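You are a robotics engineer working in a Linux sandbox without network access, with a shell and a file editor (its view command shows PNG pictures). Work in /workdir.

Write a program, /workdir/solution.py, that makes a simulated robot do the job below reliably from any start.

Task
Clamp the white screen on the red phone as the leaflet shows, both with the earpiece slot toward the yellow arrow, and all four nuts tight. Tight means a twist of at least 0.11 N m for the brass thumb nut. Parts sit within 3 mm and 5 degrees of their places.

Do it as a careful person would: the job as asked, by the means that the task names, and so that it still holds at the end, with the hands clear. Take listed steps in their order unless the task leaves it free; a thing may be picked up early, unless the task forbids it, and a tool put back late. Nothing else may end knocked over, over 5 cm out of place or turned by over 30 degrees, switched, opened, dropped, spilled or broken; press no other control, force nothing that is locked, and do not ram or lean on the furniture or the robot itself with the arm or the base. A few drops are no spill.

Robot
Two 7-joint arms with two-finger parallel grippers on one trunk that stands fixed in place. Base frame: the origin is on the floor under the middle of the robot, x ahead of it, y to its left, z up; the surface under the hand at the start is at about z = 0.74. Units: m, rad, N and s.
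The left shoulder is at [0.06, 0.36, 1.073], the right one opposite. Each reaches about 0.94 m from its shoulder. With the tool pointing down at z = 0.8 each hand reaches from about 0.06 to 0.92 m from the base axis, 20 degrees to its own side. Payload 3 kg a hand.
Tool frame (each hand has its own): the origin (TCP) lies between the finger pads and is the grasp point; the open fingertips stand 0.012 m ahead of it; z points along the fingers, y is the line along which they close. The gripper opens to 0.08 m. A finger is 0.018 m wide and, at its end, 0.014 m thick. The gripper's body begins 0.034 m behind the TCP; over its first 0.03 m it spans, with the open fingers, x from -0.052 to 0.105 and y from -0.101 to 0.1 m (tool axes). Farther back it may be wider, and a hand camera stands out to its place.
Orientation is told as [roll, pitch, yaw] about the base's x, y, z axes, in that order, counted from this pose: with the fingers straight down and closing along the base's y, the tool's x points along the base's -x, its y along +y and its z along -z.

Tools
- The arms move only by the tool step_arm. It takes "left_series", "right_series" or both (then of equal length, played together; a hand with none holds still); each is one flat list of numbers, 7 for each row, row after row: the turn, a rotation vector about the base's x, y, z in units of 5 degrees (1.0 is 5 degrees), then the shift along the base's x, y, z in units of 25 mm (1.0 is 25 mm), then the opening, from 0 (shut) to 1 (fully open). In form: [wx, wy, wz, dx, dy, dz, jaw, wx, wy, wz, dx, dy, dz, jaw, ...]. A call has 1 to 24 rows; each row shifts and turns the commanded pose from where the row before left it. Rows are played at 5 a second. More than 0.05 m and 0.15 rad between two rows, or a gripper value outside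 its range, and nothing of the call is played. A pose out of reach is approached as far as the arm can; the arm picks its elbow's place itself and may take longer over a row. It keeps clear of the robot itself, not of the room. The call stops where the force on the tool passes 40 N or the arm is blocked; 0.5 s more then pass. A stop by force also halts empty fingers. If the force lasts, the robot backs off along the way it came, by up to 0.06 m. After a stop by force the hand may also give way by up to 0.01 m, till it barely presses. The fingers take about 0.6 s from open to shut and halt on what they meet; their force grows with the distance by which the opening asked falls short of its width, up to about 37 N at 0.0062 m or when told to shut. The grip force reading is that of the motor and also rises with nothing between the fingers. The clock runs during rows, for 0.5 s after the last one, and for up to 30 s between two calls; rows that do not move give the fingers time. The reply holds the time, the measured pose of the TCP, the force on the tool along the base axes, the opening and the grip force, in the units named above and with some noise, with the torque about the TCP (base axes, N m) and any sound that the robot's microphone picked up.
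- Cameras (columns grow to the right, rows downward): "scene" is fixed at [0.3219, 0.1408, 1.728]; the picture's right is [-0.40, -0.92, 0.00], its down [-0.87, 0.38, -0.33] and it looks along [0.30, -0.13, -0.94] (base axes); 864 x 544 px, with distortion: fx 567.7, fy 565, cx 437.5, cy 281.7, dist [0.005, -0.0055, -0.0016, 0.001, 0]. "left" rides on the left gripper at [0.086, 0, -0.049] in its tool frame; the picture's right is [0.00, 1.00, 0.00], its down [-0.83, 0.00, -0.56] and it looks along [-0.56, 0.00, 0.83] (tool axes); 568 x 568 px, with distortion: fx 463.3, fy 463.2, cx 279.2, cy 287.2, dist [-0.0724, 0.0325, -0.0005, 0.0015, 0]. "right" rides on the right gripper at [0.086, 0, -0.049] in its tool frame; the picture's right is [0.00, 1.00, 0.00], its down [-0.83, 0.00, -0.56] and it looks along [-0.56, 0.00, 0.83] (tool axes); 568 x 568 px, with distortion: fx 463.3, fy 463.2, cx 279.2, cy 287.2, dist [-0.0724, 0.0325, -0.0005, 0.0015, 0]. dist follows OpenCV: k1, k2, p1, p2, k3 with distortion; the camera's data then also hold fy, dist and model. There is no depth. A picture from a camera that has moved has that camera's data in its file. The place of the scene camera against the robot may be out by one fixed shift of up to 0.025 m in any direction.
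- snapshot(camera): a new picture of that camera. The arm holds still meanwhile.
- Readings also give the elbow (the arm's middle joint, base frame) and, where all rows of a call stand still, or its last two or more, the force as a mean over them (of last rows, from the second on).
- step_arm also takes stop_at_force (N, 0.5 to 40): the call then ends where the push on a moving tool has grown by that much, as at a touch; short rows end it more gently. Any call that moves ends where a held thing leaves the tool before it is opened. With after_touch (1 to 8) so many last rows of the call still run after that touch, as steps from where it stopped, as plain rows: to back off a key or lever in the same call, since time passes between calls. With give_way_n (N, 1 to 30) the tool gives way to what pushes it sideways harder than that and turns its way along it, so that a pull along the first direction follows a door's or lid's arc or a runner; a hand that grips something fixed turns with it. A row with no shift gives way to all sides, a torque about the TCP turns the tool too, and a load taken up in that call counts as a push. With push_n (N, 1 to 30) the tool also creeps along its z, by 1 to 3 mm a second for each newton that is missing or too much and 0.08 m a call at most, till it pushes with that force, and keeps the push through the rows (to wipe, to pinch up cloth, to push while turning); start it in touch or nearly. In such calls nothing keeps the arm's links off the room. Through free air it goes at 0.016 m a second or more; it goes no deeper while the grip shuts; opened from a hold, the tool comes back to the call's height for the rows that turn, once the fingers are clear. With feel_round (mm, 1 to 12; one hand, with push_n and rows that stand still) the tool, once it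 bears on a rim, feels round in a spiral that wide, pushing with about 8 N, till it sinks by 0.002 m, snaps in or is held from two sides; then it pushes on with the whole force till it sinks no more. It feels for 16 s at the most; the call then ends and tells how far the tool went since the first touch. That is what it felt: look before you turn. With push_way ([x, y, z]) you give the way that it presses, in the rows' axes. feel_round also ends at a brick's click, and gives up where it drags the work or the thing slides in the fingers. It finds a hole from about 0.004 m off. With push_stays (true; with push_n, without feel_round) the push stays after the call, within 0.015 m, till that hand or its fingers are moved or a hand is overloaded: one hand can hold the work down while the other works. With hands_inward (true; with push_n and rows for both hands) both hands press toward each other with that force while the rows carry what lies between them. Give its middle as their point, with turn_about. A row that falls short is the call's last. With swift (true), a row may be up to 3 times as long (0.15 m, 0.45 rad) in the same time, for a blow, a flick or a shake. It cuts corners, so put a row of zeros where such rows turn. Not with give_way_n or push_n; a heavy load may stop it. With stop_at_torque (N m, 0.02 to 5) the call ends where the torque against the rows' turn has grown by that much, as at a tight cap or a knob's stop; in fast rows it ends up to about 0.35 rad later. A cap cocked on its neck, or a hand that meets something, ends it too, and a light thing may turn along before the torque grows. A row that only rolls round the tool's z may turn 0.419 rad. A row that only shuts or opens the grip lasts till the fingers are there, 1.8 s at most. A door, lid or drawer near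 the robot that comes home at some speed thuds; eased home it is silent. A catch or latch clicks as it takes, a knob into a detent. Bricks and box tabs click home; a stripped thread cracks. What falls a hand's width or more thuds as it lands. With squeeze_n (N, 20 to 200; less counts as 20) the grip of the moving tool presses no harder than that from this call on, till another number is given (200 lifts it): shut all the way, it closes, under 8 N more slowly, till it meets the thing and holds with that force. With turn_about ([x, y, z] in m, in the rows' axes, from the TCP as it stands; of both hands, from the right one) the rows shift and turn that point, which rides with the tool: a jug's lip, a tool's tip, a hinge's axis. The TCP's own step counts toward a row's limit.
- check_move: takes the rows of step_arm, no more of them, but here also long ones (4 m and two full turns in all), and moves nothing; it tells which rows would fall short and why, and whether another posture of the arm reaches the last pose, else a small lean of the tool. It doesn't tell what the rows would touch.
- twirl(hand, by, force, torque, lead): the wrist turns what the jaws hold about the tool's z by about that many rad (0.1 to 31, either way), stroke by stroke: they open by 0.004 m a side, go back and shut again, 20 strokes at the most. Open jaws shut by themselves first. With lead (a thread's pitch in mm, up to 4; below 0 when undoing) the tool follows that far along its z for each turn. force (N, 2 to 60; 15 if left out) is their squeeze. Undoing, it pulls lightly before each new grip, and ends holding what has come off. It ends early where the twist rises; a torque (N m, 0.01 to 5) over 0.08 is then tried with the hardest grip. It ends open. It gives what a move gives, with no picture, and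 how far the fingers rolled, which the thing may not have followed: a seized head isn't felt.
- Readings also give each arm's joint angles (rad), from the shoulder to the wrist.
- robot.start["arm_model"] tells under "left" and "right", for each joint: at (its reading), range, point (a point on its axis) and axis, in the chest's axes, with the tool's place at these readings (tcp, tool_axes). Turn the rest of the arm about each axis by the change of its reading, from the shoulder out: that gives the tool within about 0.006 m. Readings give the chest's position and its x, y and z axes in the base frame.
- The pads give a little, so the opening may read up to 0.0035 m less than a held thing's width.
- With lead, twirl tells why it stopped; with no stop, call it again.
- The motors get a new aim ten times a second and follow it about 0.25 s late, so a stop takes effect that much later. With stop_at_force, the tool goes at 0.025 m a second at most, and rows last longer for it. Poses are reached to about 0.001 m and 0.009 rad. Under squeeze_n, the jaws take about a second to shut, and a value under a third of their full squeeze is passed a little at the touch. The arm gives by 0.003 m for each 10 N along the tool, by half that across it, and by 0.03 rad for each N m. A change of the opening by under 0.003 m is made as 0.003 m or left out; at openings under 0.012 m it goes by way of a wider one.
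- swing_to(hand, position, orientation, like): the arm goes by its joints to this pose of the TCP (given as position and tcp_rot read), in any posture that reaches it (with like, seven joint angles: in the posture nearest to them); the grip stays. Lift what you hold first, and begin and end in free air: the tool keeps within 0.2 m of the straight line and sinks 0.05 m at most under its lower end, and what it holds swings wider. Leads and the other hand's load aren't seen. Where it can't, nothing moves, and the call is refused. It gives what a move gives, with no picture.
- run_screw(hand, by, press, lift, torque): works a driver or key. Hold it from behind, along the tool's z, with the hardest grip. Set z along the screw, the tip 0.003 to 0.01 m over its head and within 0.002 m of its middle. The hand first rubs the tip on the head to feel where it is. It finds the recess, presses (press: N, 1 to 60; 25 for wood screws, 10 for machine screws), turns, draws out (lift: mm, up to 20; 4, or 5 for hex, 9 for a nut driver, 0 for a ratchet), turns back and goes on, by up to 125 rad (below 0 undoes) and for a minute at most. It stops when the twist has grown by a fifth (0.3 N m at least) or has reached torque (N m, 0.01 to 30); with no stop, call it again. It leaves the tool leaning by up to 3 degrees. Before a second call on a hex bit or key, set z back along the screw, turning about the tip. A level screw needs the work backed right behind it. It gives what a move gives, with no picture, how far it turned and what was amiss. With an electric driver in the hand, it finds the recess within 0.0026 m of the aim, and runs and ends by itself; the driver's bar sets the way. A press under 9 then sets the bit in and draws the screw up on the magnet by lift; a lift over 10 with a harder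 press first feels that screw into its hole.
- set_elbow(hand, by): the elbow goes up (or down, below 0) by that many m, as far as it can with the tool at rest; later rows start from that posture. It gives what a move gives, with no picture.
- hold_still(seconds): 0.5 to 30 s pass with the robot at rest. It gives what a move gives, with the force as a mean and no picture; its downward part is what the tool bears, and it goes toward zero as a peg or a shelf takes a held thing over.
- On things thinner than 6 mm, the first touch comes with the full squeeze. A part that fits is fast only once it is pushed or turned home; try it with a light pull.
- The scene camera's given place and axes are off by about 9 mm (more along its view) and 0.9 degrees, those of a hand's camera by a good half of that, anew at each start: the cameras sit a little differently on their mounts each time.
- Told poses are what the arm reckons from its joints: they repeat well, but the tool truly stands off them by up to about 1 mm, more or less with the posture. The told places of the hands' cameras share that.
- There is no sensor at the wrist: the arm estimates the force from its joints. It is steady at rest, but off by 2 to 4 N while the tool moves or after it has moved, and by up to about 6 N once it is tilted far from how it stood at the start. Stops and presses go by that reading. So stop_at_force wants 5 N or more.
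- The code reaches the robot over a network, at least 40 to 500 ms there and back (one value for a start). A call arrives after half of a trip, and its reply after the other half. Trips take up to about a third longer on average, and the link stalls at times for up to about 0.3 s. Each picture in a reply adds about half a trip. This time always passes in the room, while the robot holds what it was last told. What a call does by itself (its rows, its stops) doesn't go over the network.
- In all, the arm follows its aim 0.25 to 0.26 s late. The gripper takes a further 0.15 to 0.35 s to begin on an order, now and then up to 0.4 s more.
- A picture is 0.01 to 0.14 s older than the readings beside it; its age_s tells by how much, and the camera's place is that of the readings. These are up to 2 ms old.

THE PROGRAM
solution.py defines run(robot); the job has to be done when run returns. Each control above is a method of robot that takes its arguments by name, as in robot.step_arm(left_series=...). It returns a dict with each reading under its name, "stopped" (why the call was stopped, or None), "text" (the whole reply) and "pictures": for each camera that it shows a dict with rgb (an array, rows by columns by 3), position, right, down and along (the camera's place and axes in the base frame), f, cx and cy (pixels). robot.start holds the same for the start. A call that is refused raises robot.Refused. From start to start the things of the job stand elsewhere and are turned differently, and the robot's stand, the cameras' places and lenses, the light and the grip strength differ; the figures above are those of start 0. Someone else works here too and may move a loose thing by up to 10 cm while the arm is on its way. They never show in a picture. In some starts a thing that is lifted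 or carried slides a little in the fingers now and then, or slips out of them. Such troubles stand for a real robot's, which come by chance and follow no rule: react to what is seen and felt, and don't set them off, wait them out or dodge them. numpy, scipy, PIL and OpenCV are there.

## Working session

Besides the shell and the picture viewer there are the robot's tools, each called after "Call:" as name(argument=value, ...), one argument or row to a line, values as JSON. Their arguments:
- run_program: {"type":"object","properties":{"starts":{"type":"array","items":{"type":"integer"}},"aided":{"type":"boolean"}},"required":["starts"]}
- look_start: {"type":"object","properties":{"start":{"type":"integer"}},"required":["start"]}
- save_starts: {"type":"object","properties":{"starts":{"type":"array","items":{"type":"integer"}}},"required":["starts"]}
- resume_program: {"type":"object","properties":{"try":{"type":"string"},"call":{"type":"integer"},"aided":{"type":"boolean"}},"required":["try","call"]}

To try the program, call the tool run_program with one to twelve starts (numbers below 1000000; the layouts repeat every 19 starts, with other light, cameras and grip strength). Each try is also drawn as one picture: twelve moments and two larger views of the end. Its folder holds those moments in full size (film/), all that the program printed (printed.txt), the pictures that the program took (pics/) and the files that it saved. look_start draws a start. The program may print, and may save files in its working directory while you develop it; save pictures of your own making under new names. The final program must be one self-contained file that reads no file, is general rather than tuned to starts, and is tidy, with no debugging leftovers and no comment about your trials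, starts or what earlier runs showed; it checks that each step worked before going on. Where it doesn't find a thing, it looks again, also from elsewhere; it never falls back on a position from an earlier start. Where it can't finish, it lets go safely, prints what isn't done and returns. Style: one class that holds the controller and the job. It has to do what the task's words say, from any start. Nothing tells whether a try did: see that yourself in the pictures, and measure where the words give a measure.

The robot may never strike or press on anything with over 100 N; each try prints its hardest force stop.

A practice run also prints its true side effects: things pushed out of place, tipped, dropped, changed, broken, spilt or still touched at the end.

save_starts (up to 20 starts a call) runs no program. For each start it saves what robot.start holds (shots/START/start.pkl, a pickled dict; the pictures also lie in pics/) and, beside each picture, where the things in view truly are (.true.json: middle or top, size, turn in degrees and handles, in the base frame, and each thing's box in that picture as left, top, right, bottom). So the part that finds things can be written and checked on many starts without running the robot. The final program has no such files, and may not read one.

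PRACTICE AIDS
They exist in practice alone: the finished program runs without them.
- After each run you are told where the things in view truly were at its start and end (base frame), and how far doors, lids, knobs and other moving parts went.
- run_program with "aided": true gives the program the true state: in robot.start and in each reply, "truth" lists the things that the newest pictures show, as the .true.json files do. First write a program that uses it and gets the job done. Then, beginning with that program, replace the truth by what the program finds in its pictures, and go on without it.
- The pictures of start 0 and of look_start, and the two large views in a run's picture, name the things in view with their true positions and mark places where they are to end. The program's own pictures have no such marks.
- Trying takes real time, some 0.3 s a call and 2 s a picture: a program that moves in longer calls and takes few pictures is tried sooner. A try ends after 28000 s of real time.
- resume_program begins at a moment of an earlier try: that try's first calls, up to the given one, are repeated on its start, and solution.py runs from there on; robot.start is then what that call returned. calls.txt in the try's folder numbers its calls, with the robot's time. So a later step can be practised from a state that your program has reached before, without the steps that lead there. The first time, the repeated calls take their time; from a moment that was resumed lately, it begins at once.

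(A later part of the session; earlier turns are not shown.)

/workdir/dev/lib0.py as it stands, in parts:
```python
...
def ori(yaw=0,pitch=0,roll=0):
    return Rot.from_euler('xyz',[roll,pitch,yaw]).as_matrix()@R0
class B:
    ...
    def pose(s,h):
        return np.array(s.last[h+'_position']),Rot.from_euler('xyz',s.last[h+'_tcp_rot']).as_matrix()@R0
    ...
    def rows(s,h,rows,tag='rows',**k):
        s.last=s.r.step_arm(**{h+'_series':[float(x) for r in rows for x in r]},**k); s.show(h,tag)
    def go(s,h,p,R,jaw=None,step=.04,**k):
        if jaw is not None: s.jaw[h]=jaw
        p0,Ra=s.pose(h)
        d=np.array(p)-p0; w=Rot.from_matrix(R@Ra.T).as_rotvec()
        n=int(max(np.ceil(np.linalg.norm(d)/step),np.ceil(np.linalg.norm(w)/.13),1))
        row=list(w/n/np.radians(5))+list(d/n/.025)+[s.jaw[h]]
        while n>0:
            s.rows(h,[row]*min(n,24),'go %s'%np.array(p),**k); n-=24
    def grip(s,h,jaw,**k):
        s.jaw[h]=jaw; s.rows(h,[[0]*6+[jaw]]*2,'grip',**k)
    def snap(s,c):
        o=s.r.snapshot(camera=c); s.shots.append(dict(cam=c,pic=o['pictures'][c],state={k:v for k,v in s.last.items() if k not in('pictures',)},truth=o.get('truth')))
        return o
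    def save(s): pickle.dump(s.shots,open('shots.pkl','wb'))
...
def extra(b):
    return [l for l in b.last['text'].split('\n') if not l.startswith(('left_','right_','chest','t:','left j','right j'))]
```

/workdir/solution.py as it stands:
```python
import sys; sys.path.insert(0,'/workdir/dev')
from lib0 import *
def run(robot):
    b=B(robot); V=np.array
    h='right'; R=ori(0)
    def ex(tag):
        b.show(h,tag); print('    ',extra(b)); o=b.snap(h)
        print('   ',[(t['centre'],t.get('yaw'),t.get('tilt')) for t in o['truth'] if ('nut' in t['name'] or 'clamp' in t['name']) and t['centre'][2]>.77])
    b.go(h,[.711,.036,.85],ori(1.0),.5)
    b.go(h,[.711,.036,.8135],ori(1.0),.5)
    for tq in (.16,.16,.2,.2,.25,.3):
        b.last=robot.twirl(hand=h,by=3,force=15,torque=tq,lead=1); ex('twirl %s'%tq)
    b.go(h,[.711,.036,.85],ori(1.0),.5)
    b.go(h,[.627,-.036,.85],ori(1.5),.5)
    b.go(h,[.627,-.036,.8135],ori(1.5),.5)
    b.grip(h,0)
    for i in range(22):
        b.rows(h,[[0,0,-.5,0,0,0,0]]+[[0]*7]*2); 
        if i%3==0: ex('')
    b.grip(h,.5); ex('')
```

Call:
resume_program(
  try="007_start0",
  call=246,
  aided=true,
)

```text
start 0: the program ran to its end; ended at 823 s after 50 calls; force stops 0; side effects: none; picture: runs/008_start0/film.png
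truly, at the start (base frame, m): green rubber pad middle [0.659, 0.205, 0.756], turned -90.0 degrees; red phone body middle [0.559, -0.205, 0.758], turned -90.0 degrees; white phone screen middle [0.559, 0.205, 0.756], turned -90.0 degrees; orange rubber pad middle [0.659, -0.205, 0.756], turned -90.0 degrees; aluminium pressure plate middle [0.759, 0.205, 0.758], turned -90.0 degrees; black clamp bar middle [0.761, -0.175, 0.75], turned -90.0 degrees; black clamp bar middle [0.753, -0.326, 0.75], turned -38.0 degrees; brass thumb nut middle [0.571, 0.083, 0.753], turned 161.0 degrees; brass thumb nut middle [0.568, 0.01, 0.753], turned -2.0 degrees; brass thumb nut middle [0.522, -0.012, 0.753], turned 63.0 degrees; brass thumb nut middle [0.763, -0.123, 0.753], turned -165.0 degrees; blue screen clamp middle [0.669, 0.0, 0.777], turned -90.0 degrees; grey work board middle [0.759, 0.0, 0.747], turned -90.0 degrees; leaflet middle [0.918, 0.0, 0.879], turned -90.0 degrees
truly, at the end (base frame, m): green rubber pad middle [0.669, 0.0, 0.762], turned -91.0 degrees; red phone body middle [0.67, 0.0, 0.769], turned -90.0 degrees; white phone screen middle [0.669, 0.0, 0.773], turned -90.0 degrees; orange rubber pad middle [0.669, 0.0, 0.777], turned -90.0 degrees; aluminium pressure plate middle [0.67, 0.0, 0.784], turned -90.0 degrees; black clamp bar middle [0.669, 0.036, 0.792], turned -90.0 degrees; black clamp bar middle [0.67, -0.036, 0.792], turned -90.0 degrees; brass thumb nut middle [0.711, 0.036, 0.804], turned 142.0 degrees; brass thumb nut middle [0.627, -0.036, 0.804], turned -30.0 degrees; brass thumb nut middle [0.592, -0.006, 0.753], turned -9.0 degrees; blue screen clamp middle [0.669, 0.0, 0.777], turned -90.0 degrees; grey work board middle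 [0.759, 0.0, 0.747], turned -90.0 degrees; leaflet middle [0.921, 0.0, 0.879], turned -91.0 degrees
-0.08, 0.14] gap 0.0216 36.6 
rows right t 808.6 [0.6276, -0.0352, 0.8138] [0.0, 0.002, 0.85] F [2.0, -0.5, -0.3] M [0.24, 0.07, -0.04] gap 0.0216 37.3 
rows right t 810.2 [0.6276, -0.0352, 0.8138] [0.002, 0.0, 0.808] F [2.6, -0.9, 0.4] M [0.24, 0.27, 0.06] gap 0.0216 36.8 
 right t 810.2 [0.6276, -0.0352, 0.8138] [0.002, 0.0, 0.808] F [2.6, -0.9, 0.4] M [0.24, 0.27, 0.06] gap 0.0216 36.8 
     ['stops so far: 1, the hardest at 40 N']
    [([0.669, 0.036, 0.792], -90.0, 0), ([0.67, -0.036, 0.792], -90.0, 0), ([0.711, 0.036, 0.804], 142.0, 0), ([0.627, -0.036, 0.804], -20.0, 0), ([0.669, 0.0, 0.777], -90.0, 0)]
rows right t 812.2 [0.6277, -0.0352, 0.8138] [0.0, 0.0, 0.765] F [2.7, -1.1, 0.6] M [0.17, 0.17, 0.2] gap 0.0216 37.2 
rows right t 813.8 [0.6277, -0.0352, 0.8138] [0.0, 0.0, 0.723] F [2.2, -2.7, 0.8] M [0.39, 0.15, 0.15] gap 0.0216 36.1 
rows right t 815.2 [0.6277, -0.0352, 0.8138] [0.002, 0.0, 0.683] F [1.6, -0.6, 0.7] M [-0.07, 0.04, 0.17] gap 0.0218 36.1 
 right t 815.2 [0.6277, -0.0352, 0.8138] [0.002, 0.0, 0.683] F [1.6, -0.6, 0.7] M [-0.07, 0.04, 0.17] gap 0.0218 36.1 
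     ['stops so far: 1, the hardest at 40 N']
    [([0.669, 0.036, 0.792], -90.0, 0), ([0.67, -0.036, 0.792], -90.0, 0), ([0.711, 0.036, 0.804], 142.0, 0), ([0.627, -0.036, 0.804], -26.0, 0), ([0.669, 0.0, 0.777], -90.0, 0)]
rows right t 817.4 [0.6278, -0.0352, 0.8138] [0.002, -0.002, 0.64] F [0.5, -1.9, 1.1] M [0.06, 0.07, 0.37] gap 0.0218 36.8 
rows right t 818.9 [0.6277, -0.0353, 0.8138] [0.0, -0.003, 0.597] F [4.1, 0.6, -0.2] M [0.38, 0.17, 0.2] gap 0.0219 37.3 
rows right t 820.4 [0.6277, -0.0353, 0.8137] [0.0, -0.004, 0.55] F [0.8, -0.7, 0.7] M [0.22, 0.12, 0.41] gap 0.0221 37.3 
 right t 820.4 [0.6277, -0.0353, 0.8137] [0.0, -0.004, 0.55] F [0.8, -0.7, 0.7] M [0.22, 0.12, 0.41] gap 0.0221 37.3 
     ['stops so far: 1, the hardest at 40 N']
    [([0.669, 0.036, 0.792], -90.0, 0), ([0.67, -0.036, 0.792], -90.0, 0), ([0.711, 0.036, 0.804], 142.0, 0), ([0.627, -0.036, 0.804], -29.0, 0), ([0.669, 0.0, 0.777], -90.0, 0)]
grip right t 822.8 [0.6277, -0.0353, 0.8138] [0.0, -0.004, 0.539] F [0.8, -0.8, 0.4] M [0.15, 0.11, 0.03] gap 0.0402 0.0 
 right t 822.8 [0.6277, -0.0353, 0.8138] [0.0, -0.004, 0.539] F [0.8, -0.8, 0.4] M [0.15, 0.11, 0.03] gap 0.0402 0.0 
     ['stops so far: 1, the hardest at 40 N']
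    [([0.669, 0.036, 0.792], -90.0, 0), ([0.67, -0.036, 0.792], -90.0, 0), ([0.711, 0.036, 0.804], 142.0, 0), ([0.627, -0.036, 0.804], -30.0, 0), ([0.669, 0.0, 0.777], -90.0, 0)]
```

```bash
cd /workdir; sed 's/stops so far: 1, the hardest at 40 N//; s/; the commanded.*//; s/(\[0.669, 0.036, 0.792\], -90.0, 0), (\[0.67, -0.036, 0.792\], -90.0, 0), //; s/, (\[0.669, 0.0, 0.777\], -90.0, 0)//; s/F \[[^]]*\]//' runs/008_start0/printed.txt | grep -v "^ right\|^     \[''\]" | cut -c1-170 | head -48; ls -la --time-style=full-iso runs/00[678]*/printed.txt runs/00[678]*/solution.py
```

```text
go [0.711 0.036 0.85 ] right t 665.9 [0.71, 0.0362, 0.8487] [-0.001, -0.002, 1.004]  M [0.02, 0.23, -0.12] gap 0.0398 0.1 
go [0.711  0.036  0.8135] right t 667.1 [0.7115, 0.0364, 0.8144] [-0.002, -0.002, 1.0]  M [0.38, 0.12, 0.0] gap 0.0398 0.1 
twirl 0.16 right t 681.3 [0.7112, 0.0359, 0.8142] [0.0, 0.006, 0.573]  M [0.13, 0.1, 0.02] gap 0.037 0.1 the twist at the wrist rose to the torque asked for
     ['', 'fingers rolled: 0.384', 'strokes: 2', 'stopped: the twist at the wrist rose to the torque asked for']
    [([0.711, 0.036, 0.804], 146.0, 0), ([0.627, -0.036, 0.804], -7.0, 0)]
twirl 0.16 right t 694.2 [0.7113, 0.0357, 0.8144] [0.0, 0.007, 0.567]  M [0.15, 0.15, -0.03] gap 0.0349 0.1 the twist at the wrist rose to the torque asked for
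     ['', 'fingers rolled: 0.0', 'strokes: 2', 'stopped: the twist at the wrist rose to the torque asked for']
    [([0.711, 0.036, 0.804], 145.0, 0), ([0.627, -0.036, 0.804], -7.0, 0)]
twirl 0.2 right t 707.4 [0.7111, 0.0356, 0.8144] [0.0, 0.007, 0.562]  M [0.13, 0.29, 0.03] gap 0.0347 0.1 the twist at the wrist rose to the torque asked for
     ['', 'fingers rolled: 0.017', 'strokes: 2', 'stopped: the twist at the wrist rose to the torque asked for']
    [([0.711, 0.036, 0.804], 145.0, 0), ([0.627, -0.036, 0.804], -7.0, 0)]
twirl 0.2 right t 720.5 [0.7112, 0.0356, 0.8145] [0.0, 0.009, 0.558]  M [0.12, 0.23, -0.02] gap 0.0349 0.1 the twist at the wrist rose to the torque asked for
     ['', 'fingers rolled: 0.0', 'strokes: 2', 'stopped: the twist at the wrist rose to the torque asked for']
    [([0.711, 0.036, 0.804], 145.0, 0), ([0.627, -0.036, 0.804], -7.0, 0)]
twirl 0.25 right t 733.7 [0.7112, 0.0357, 0.8146] [0.002, 0.009, 0.541]  M [0.13, 0.39, -0.12] gap 0.0349 0.0 the twist at the wrist rose to the torque asked for
     ['', 'fingers rolled: 0.017', 'strokes: 2', 'stopped: the twist at the wrist rose to the torque asked for']
    [([0.711, 0.036, 0.804], 145.0, 0), ([0.627, -0.036, 0.804], -7.0, 0)]
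twirl 0.3 right t 775.5 [0.711, 0.0355, 0.815] [0.002, 0.007, 1.304]  M [-0.03, 0.13, -0.02] gap 0.0346 0.2 the twist at the wrist rose to the torque asked for
     ['', 'fingers rolled: 2.321', 'strokes: 6', 'stopped: the twist at the wrist rose to the torque asked for']
    [([0.711, 0.036, 0.804], 142.0, 0), ([0.627, -0.036, 0.804], -7.0, 0)]
go [0.711 0.036 0.85 ] right t 777.7 [0.7111, 0.036, 0.8497] [0.004, -0.004, 0.998]  M [-0.03, 0.07, -0.02] gap 0.0397 0.1 
go [ 0.627 -0.036  0.85 ] right t 779.5 [0.6266, -0.036, 0.8501] [-0.004, 0.003, 1.506]  M [0.36, 0.11, 0.0] gap 0.0397 0.1 
go [ 0.627  -0.036   0.8135] right t 780.8 [0.6278, -0.0355, 0.8134] [0.005, 0.002, 1.496]  M [0.15, 0.32, -0.03] gap 0.0397 0.0 
grip right t 782.7 [0.6268, -0.0354, 0.814] [0.005, 0.0, 1.498]  M [0.18, 0.42, -0.1] gap 0.023 37.0 
rows right t 784.2 [0.6269, -0.0354, 0.814] [0.004, 0.002, 1.459]  M [0.17, 0.18, 0.16] gap 0.023 36.7 
    [([0.711, 0.036, 0.804], 142.0, 0), ([0.627, -0.036, 0.804], -9.0, 0)]
rows right t 786.5 [0.627, -0.0354, 0.814] [0.007, 0.002, 1.419]  M [0.31, 0.21, 0.17] gap 0.023 36.9 
rows right t 788.0 [0.627, -0.0357, 0.814] [0.005, 0.004, 1.372]  M [0.2, 0.38, 0.04] gap 0.023 37.0 
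rows right t 789.6 [0.627, -0.0356, 0.814] [0.004, 0.002, 1.33]  M [0.21, 0.37, 0.08] gap 0.023 37.0 
    [([0.711, 0.036, 0.804], 142.0, 0), ([0.627, -0.036, 0.804], -12.0, 0)]
rows right t 791.8 [0.6271, -0.0354, 0.814] [0.004, 0.002, 1.286]  M [0.24, 0.1, 0.19] gap 0.023 37.3 
rows right t 793.3 [0.6271, -0.0353, 0.8139] [0.003, 0.0, 1.241]  M [0.15, 0.41, 0.03] gap 0.0229 36.9 
rows right t 794.8 [0.6272, -0.0353, 0.8139] [0.004, 0.0, 1.197]  M [-0.09, 0.24, -0.14] gap 0.0227 36.9 
    [([0.711, 0.036, 0.804], 142.0, 0), ([0.627, -0.036, 0.804], -13.0, 0)]
rows right t 796.9 [0.6272, -0.0354, 0.8139] [0.004, 0.0, 1.15]  M [0.1, 0.03, -0.13] gap 0.0226 37.0 
rows right t 798.4 [0.6273, -0.0352, 0.8139] [0.003, -0.002, 1.107]  M [0.13, 0.18, -0.12] gap 0.0222 36.9 
rows right t 799.9 [0.6272, -0.0355, 0.8139] [0.001, -0.004, 1.065]  M [0.37, 0.29, -0.3] gap 0.0221 37.2 
    [([0.711, 0.036, 0.804], 142.0, 0), ([0.627, -0.036, 0.804], -12.0, 0)]
rows right t 801.9 [0.6273, -0.0354, 0.8139] [0.002, -0.004, 1.012]  M [0.29, 0.39, -0.31] gap 0.0218 37.2 
rows right t 803.4 [0.6273, -0.0354, 0.8139] [0.002, -0.003, 0.981]  M [0.22, -0.1, -0.07] gap 0.0216 36.7 
rows right t 805.0 [0.6275, -0.0352, 0.8138] [0.002, -0.003, 0.936]  M [0.28, 0.09, 0.01] gap 0.0216 36.9 
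    [([0.711, 0.036, 0.804], 142.0, 0), ([0.627, -0.036, 0.804], -14.0, 0)]
rows right t 807.1 [0.6275, -0.0352, 0.8138] [0.0, 0.002, 0.894]  M [0.21, -0.08, 0.14] gap 0.0216 36.6 
rows right t 808.6 [0.6276, -0.0352, 0.8138] [0.0, 0.002, 0.85]  M [0.24, 0.07, -0.04] gap 0.0216 37.3 
rows right t 810.2 [0.6276, -0.0352, 0.8138] [0.002, 0.0, 0.808]  M [0.24, 0.27, 0.06] gap 0.0216 36.8 
    [([0.711, 0.036, 0.804], 142.0, 0), ([0.627, -0.036, 0.804], -20.0, 0)]
rows right t 812.2 [0.6277, -0.0352, 0.8138] [0.0, 0.0, 0.765]  M [0.17, 0.17, 0.2] gap 0.0216 37.2 
rows right t 813.8 [0.6277, -0.0352, 0.8138] [0.0, 0.0, 0.723]  M [0.39, 0.15, 0.15] gap 0.0216 36.1 
-rw-r--r-- 1 agent agent 18911 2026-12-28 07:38:24.450096776 +0000 runs/006_start0/printed.txt
-rw-r--r-- 1 agent agent  1741 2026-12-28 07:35:04.420196674 +0000 runs/006_start0/solution.py
-rw-r--r-- 1 agent agent  9582 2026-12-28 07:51:37.782884842 +0000 runs/007_start0/printed.txt
-rw-r--r-- 1 agent agent  1307 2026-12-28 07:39:24.598356218 +0000 runs/007_start0/solution.py
-rw-r--r-- 1 agent agent  9776 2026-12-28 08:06:51.522504141 +0000 runs/008_start0/printed.txt
-rw-r--r-- 1 agent agent   833 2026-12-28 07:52:23.211438615 +0000 runs/008_start0/solution.py
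```

```bash
cd /workdir; ls -la --time-style=full-iso runs/005*/printed.txt runs/005*/solution.py runs/003*/printed.txt runs/003*/solution.py; for f in runs/006_start0/pics runs/007_start0/pics; do ls -la --time-style=+%T $f/*.png | awk '{print $6,$7}' | sed 's/runs.*pics.//' | awk 'NR%4==0' | tr '\n' ' '; echo; done; tail -32 runs/007_start0/calls.txt | tr '\n' ';'
```

```text
-rw-r--r-- 1 agent agent 6466 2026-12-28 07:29:45.815789770 +0000 runs/003_start0/printed.txt
-rw-r--r-- 1 agent agent 1220 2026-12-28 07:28:44.506973709 +0000 runs/003_start0/solution.py
-rw-r--r-- 1 agent agent 1163 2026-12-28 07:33:14.520548018 +0000 runs/005_start1/printed.txt
-rw-r--r-- 1 agent agent  712 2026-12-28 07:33:02.356002037 +0000 runs/005_start1/solution.py
-rw-r--r-- 1 agent agent 1170 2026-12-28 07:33:11.868144830 +0000 runs/005_start13/printed.txt
-rw-r--r-- 1 agent agent  712 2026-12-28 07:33:02.511143068 +0000 runs/005_start13/solution.py
-rw-r--r-- 1 agent agent 2000 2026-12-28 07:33:21.856838655 +0000 runs/005_start2/printed.txt
-rw-r--r-- 1 agent agent  712 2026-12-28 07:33:02.916994788 +0000 runs/005_start2/solution.py
00:00:00 005_left.png 00:00:00 014_left.png 00:00:00 030_left.png 00:00:00 045_right.png 00:00:00 059_right.png 00:00:00 071_left.png 00:00:00 085_left.png 00:00:00 095_right.png 00:00:00 110_right.png 00:00:00 121_left.png 00:00:00 136_left.png 00:00:00 147_left.png 00:00:00 159_right.png 00:00:00 174_right.png 00:00:00 185_right.png 00:00:00 200_right.png 
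00:00:00 210_right.png 00:00:00 223_right.png 00:00:00 234_right.png 00:00:00 244_right.png 00:00:00 253_right.png 00:00:00 262_right.png 00:00:00 275_right.png 00:00:00 286_right.png 
215 463.2 s snapshot;216 465.8 s twirl;217 466.2 s snapshot;218 468.9 s twirl;219 469.3 s snapshot;220 471.1 s step_arm;221 471.6 s snapshot;222 475.5 s step_arm;223 477.0 s step_arm;224 477.5 s snapshot;225 479.4 s step_arm;226 479.8 s snapshot;227 481.5 s step_arm;228 483.3 s step_arm;229 483.7 s snapshot;230 485.1 s step_arm;231 486.2 s step_arm;232 487.3 s step_arm;233 488.4 s step_arm;234 488.8 s snapshot;235 490.9 s step_arm;236 491.2 s snapshot;237 498.9 s step_arm;238 499.3 s snapshot;239 560.9 s twirl;240 561.3 s snapshot;241 624.0 s twirl;242 624.4 s snapshot;243 661.4 s twirl;244 661.8 s snapshot;245 663.6 s step_arm;246 664.0 s snapshot;
```

```bash
cd /workdir; cat > solution.py <<'EOF'
import sys; sys.path.insert(0,'/workdir/dev')
from lib0 import *
V=np.array; D=np.radians
def lean(yaw,az,ang):
    "fingers point outward toward azimuth az by ang"
    return Rot.from_rotvec(V([np.sin(az),-np.cos(az),0])*ang).as_matrix()@ori(yaw)
def run(robot):
    b=B(robot); s=int(os.getcwd().split('start')[-1])
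    def tr(h,name,near):
        T=b.snap(h)['truth']+b.snap('scene')['truth']; T=[t for t in T if name in t['name'] and 'plug' not in t['name']]
        t=min(T,key=lambda t:np.linalg.norm(V(t['centre'][:2])-near[:2])); print('   TRUTH',t['centre'],t.get('yaw'),t.get('tilt')); return t
    if s==18:
        h='left'; b.go('right',[.5,-.45,1.0],ori())
        b.go(h,[.75,.1,.85],ori(0)); az=np.arctan2(.064-.36,.751)
        for a in (0,1,2,3,4):
            b.go(h,[.811,.064,.825],lean(0,az,D(a))); b.rows(h,[[0]*6+[1]]*2); print(a,b.last['left_joint angles'],extra(b))
        o=robot.check_move(left_series=[0,0,0,1,0,0,1]); print({k:v for k,v in o.items() if k!='truth'})
        o=robot.check_move(left_series=[0,0,0,-1,0,0,1]); print({k:v for k,v in o.items() if k!='truth'})
        b.go(h,[.69,.1,.85],ori(0),0); b.go(h,[.695,.1,.762],ori(0),0); tr(h,'screen clamp',V([.7,.1]))
        b.go(h,[.71,.1,.762],ori(0),step=.002,stop_at_force=20); tr(h,'screen clamp',V([.7,.1])); b.go(h,[.69,.1,.85],ori(0),0)
        b.go(h,[.859,.347,.85],ori(-np.pi/2),1)
        b.go(h,[.859,.347,.7655],ori(-np.pi/2),1,step=.01,stop_at_force=8); b.go(h,[.859,.347,.7655],ori(-np.pi/2),1); print(b.last['left_joint angles']); b.grip(h,0); b.snap(h)
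        b.go(h,[.85,.347,.79],ori(-np.pi/2)); tr(h,'plate',V([.8,.3]))
        b.go(h,[.5,.347,.79],ori(-np.pi/2)); tr(h,'plate',V([.8,.3])); b.go(h,[.5,.347,.75],ori(-np.pi/2),step=.005,stop_at_force=6); b.grip(h,1)
    if s==4:
        h='right'; b.go('left',[.5,.45,1.0],ori())
        b.go(h,[.775,-.074,.85],lean(D(-12),0,D(8)),.6); t=tr(h,'bar',V([.78,-.07])); c=V(t['centre']); yaw=D(t['yaw']-180)
        R=lean(yaw,yaw,D(8))
        b.go(h,[c[0],c[1],.785],R); b.go(h,[c[0],c[1],.76],R,step=.003,stop_at_force=6); tr(h,'bar',c)
        b.rows(h,[[0,0,0,0,-.4,0,.6]]*5,push_n=6); print(extra(b)); tr(h,'bar',c)
        b.rows(h,[[0,0,0,-.2,0,0,.6]]*3,push_n=6); tr(h,'bar',c)
        b.rows(h,[[0,0,-1,0,0,0,.6]]*5,push_n=6); tr(h,'bar',c)
        p,R=b.pose(h); b.go(h,p+[0,0,.05],R); tr(h,'bar',c)
    if s==13:
        h='right'; b.go('left',[.5,.45,1.0],ori()); c=V([.489,-.234,0])
        for k in range(2):
            b.go(h,[c[0],c[1],.82],ori(0),.6); t=tr(h,'bar',c); c=V(t['centre'])
        yaw=(D(t['yaw'])+np.pi/2)%np.pi-np.pi/2; R=ori(yaw)
        b.go(h,[c[0],c[1],.785],R); b.go(h,[c[0],c[1],.76],R,step=.003,stop_at_force=5); tr(h,'bar',c)
        for k in range(4):
            b.rows(h,[[0,0,0,-.1,0,0,.6]]*2); tr(h,'bar',c)
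        p,R=b.pose(h); b.go(h,p+[0,0,.05],R); tr(h,'bar',c)
    if s==1:
        h='right'; b.go('left',[.5,.5,1.0],ori()); c=V([.58,-.004,0])
        b.go(h,[c[0],c[1],.85],ori(np.pi/2),.5)
        b.go(h,[c[0],c[1],.85],lean(np.pi,0,D(38)),.5); t=tr(h,'nut',c); c=V(t['centre'])
        R=lean(np.pi,0,D(38)); b.go(h,c+[-.001,0,.03],R); b.go(h,c+[-.001,0,.005],R,step=.004,stop_at_force=6); b.snap(h); b.grip(h,0); tr(h,'nut',c)
        b.go(h,c+[-.05,-.05,.06],R); R=lean(np.pi,0,D(-20)); b.go(h,c+[-.08,-.05,.04],R); tr(h,'nut',c)
        b.go(h,c+[-.08,-.05,-.01],R,step=.004,stop_at_force=6); tr(h,'nut',c+[-.08,-.05,0]); b.grip(h,.5); tr(h,'nut',c+[-.08,-.05,0]); b.go(h,c+[-.08,-.05,.1],R);  tr(h,'nut',c+[-.08,-.05,0])
        c=V([.873,-.077,0]); R=lean(D(-5),D(-5),D(20)); b.go(h,[.7,-.15,.85],ori(np.pi/2)); b.go(h,[.75,-.1,.85],R,.6); b.go(h,[.866,-.082,.80],R); print(b.last['right_joint angles'])
        b.go(h,[.866,-.082,.76],R,step=.003,stop_at_force=6); tr(h,'bar',c); print(b.last['right_joint angles'])
        b.rows(h,[[0,0,0,-.3,0,0,.6]]*6,push_n=6,push_way=[0,0,-1]); print(extra(b)); tr(h,'bar',c)
        p,R=b.pose(h); b.go(h,p+[-.02,0,.05],R); tr(h,'bar',c)
    if s==2:
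        h='right'; b.go('left',[.5,.5,1.0],ori()); c=V([.486,.042,0])
        b.go(h,[c[0],c[1],.85],lean(0,0,D(18)),.5); t=tr(h,'nut',c); c=V(t['centre'])
        R=lean(D(-10),D(-10),D(18)); b.go(h,c+[0,0,.03],R); b.go(h,c+[0,0,.006],R,step=.004,stop_at_force=6); b.snap(h); b.grip(h,0); tr(h,'nut',c)
        R=lean(D(-10),D(-10),D(-23)); b.go(h,c+[-.05,-.05,.04],R); tr(h,'nut',c)
        b.go(h,c+[-.05,-.05,-.01],R,step=.004,stop_at_force=6); b.grip(h,.5); tr(h,'nut',c+[-.05,-.05,0]); b.go(h,c+[-.05,-.05,.1],R);  tr(h,'nut',c+[-.05,-.05,0])
        c=V([.489,-.224,0]); R=ori(D(102)); b.go(h,c+[0,0,.82],R); t=tr(h,'bar',c); c=V(t['centre']); b.go(h,c+[0,0,.03],R);  b.go(h,c+[0,0,0],R,step=.004,stop_at_force=6); b.grip(h,0); tr(h,'bar',c); b.go(h,c+[0,0,.04],R); tr(h,'bar',c); b.go(h,c+[-.05,0,.04],R); b.go(h,c+[-.05,0,0],R,step=.004,stop_at_force=6); b.grip(h,.5)
    b.save()
EOF
```

```text
(no output)
```

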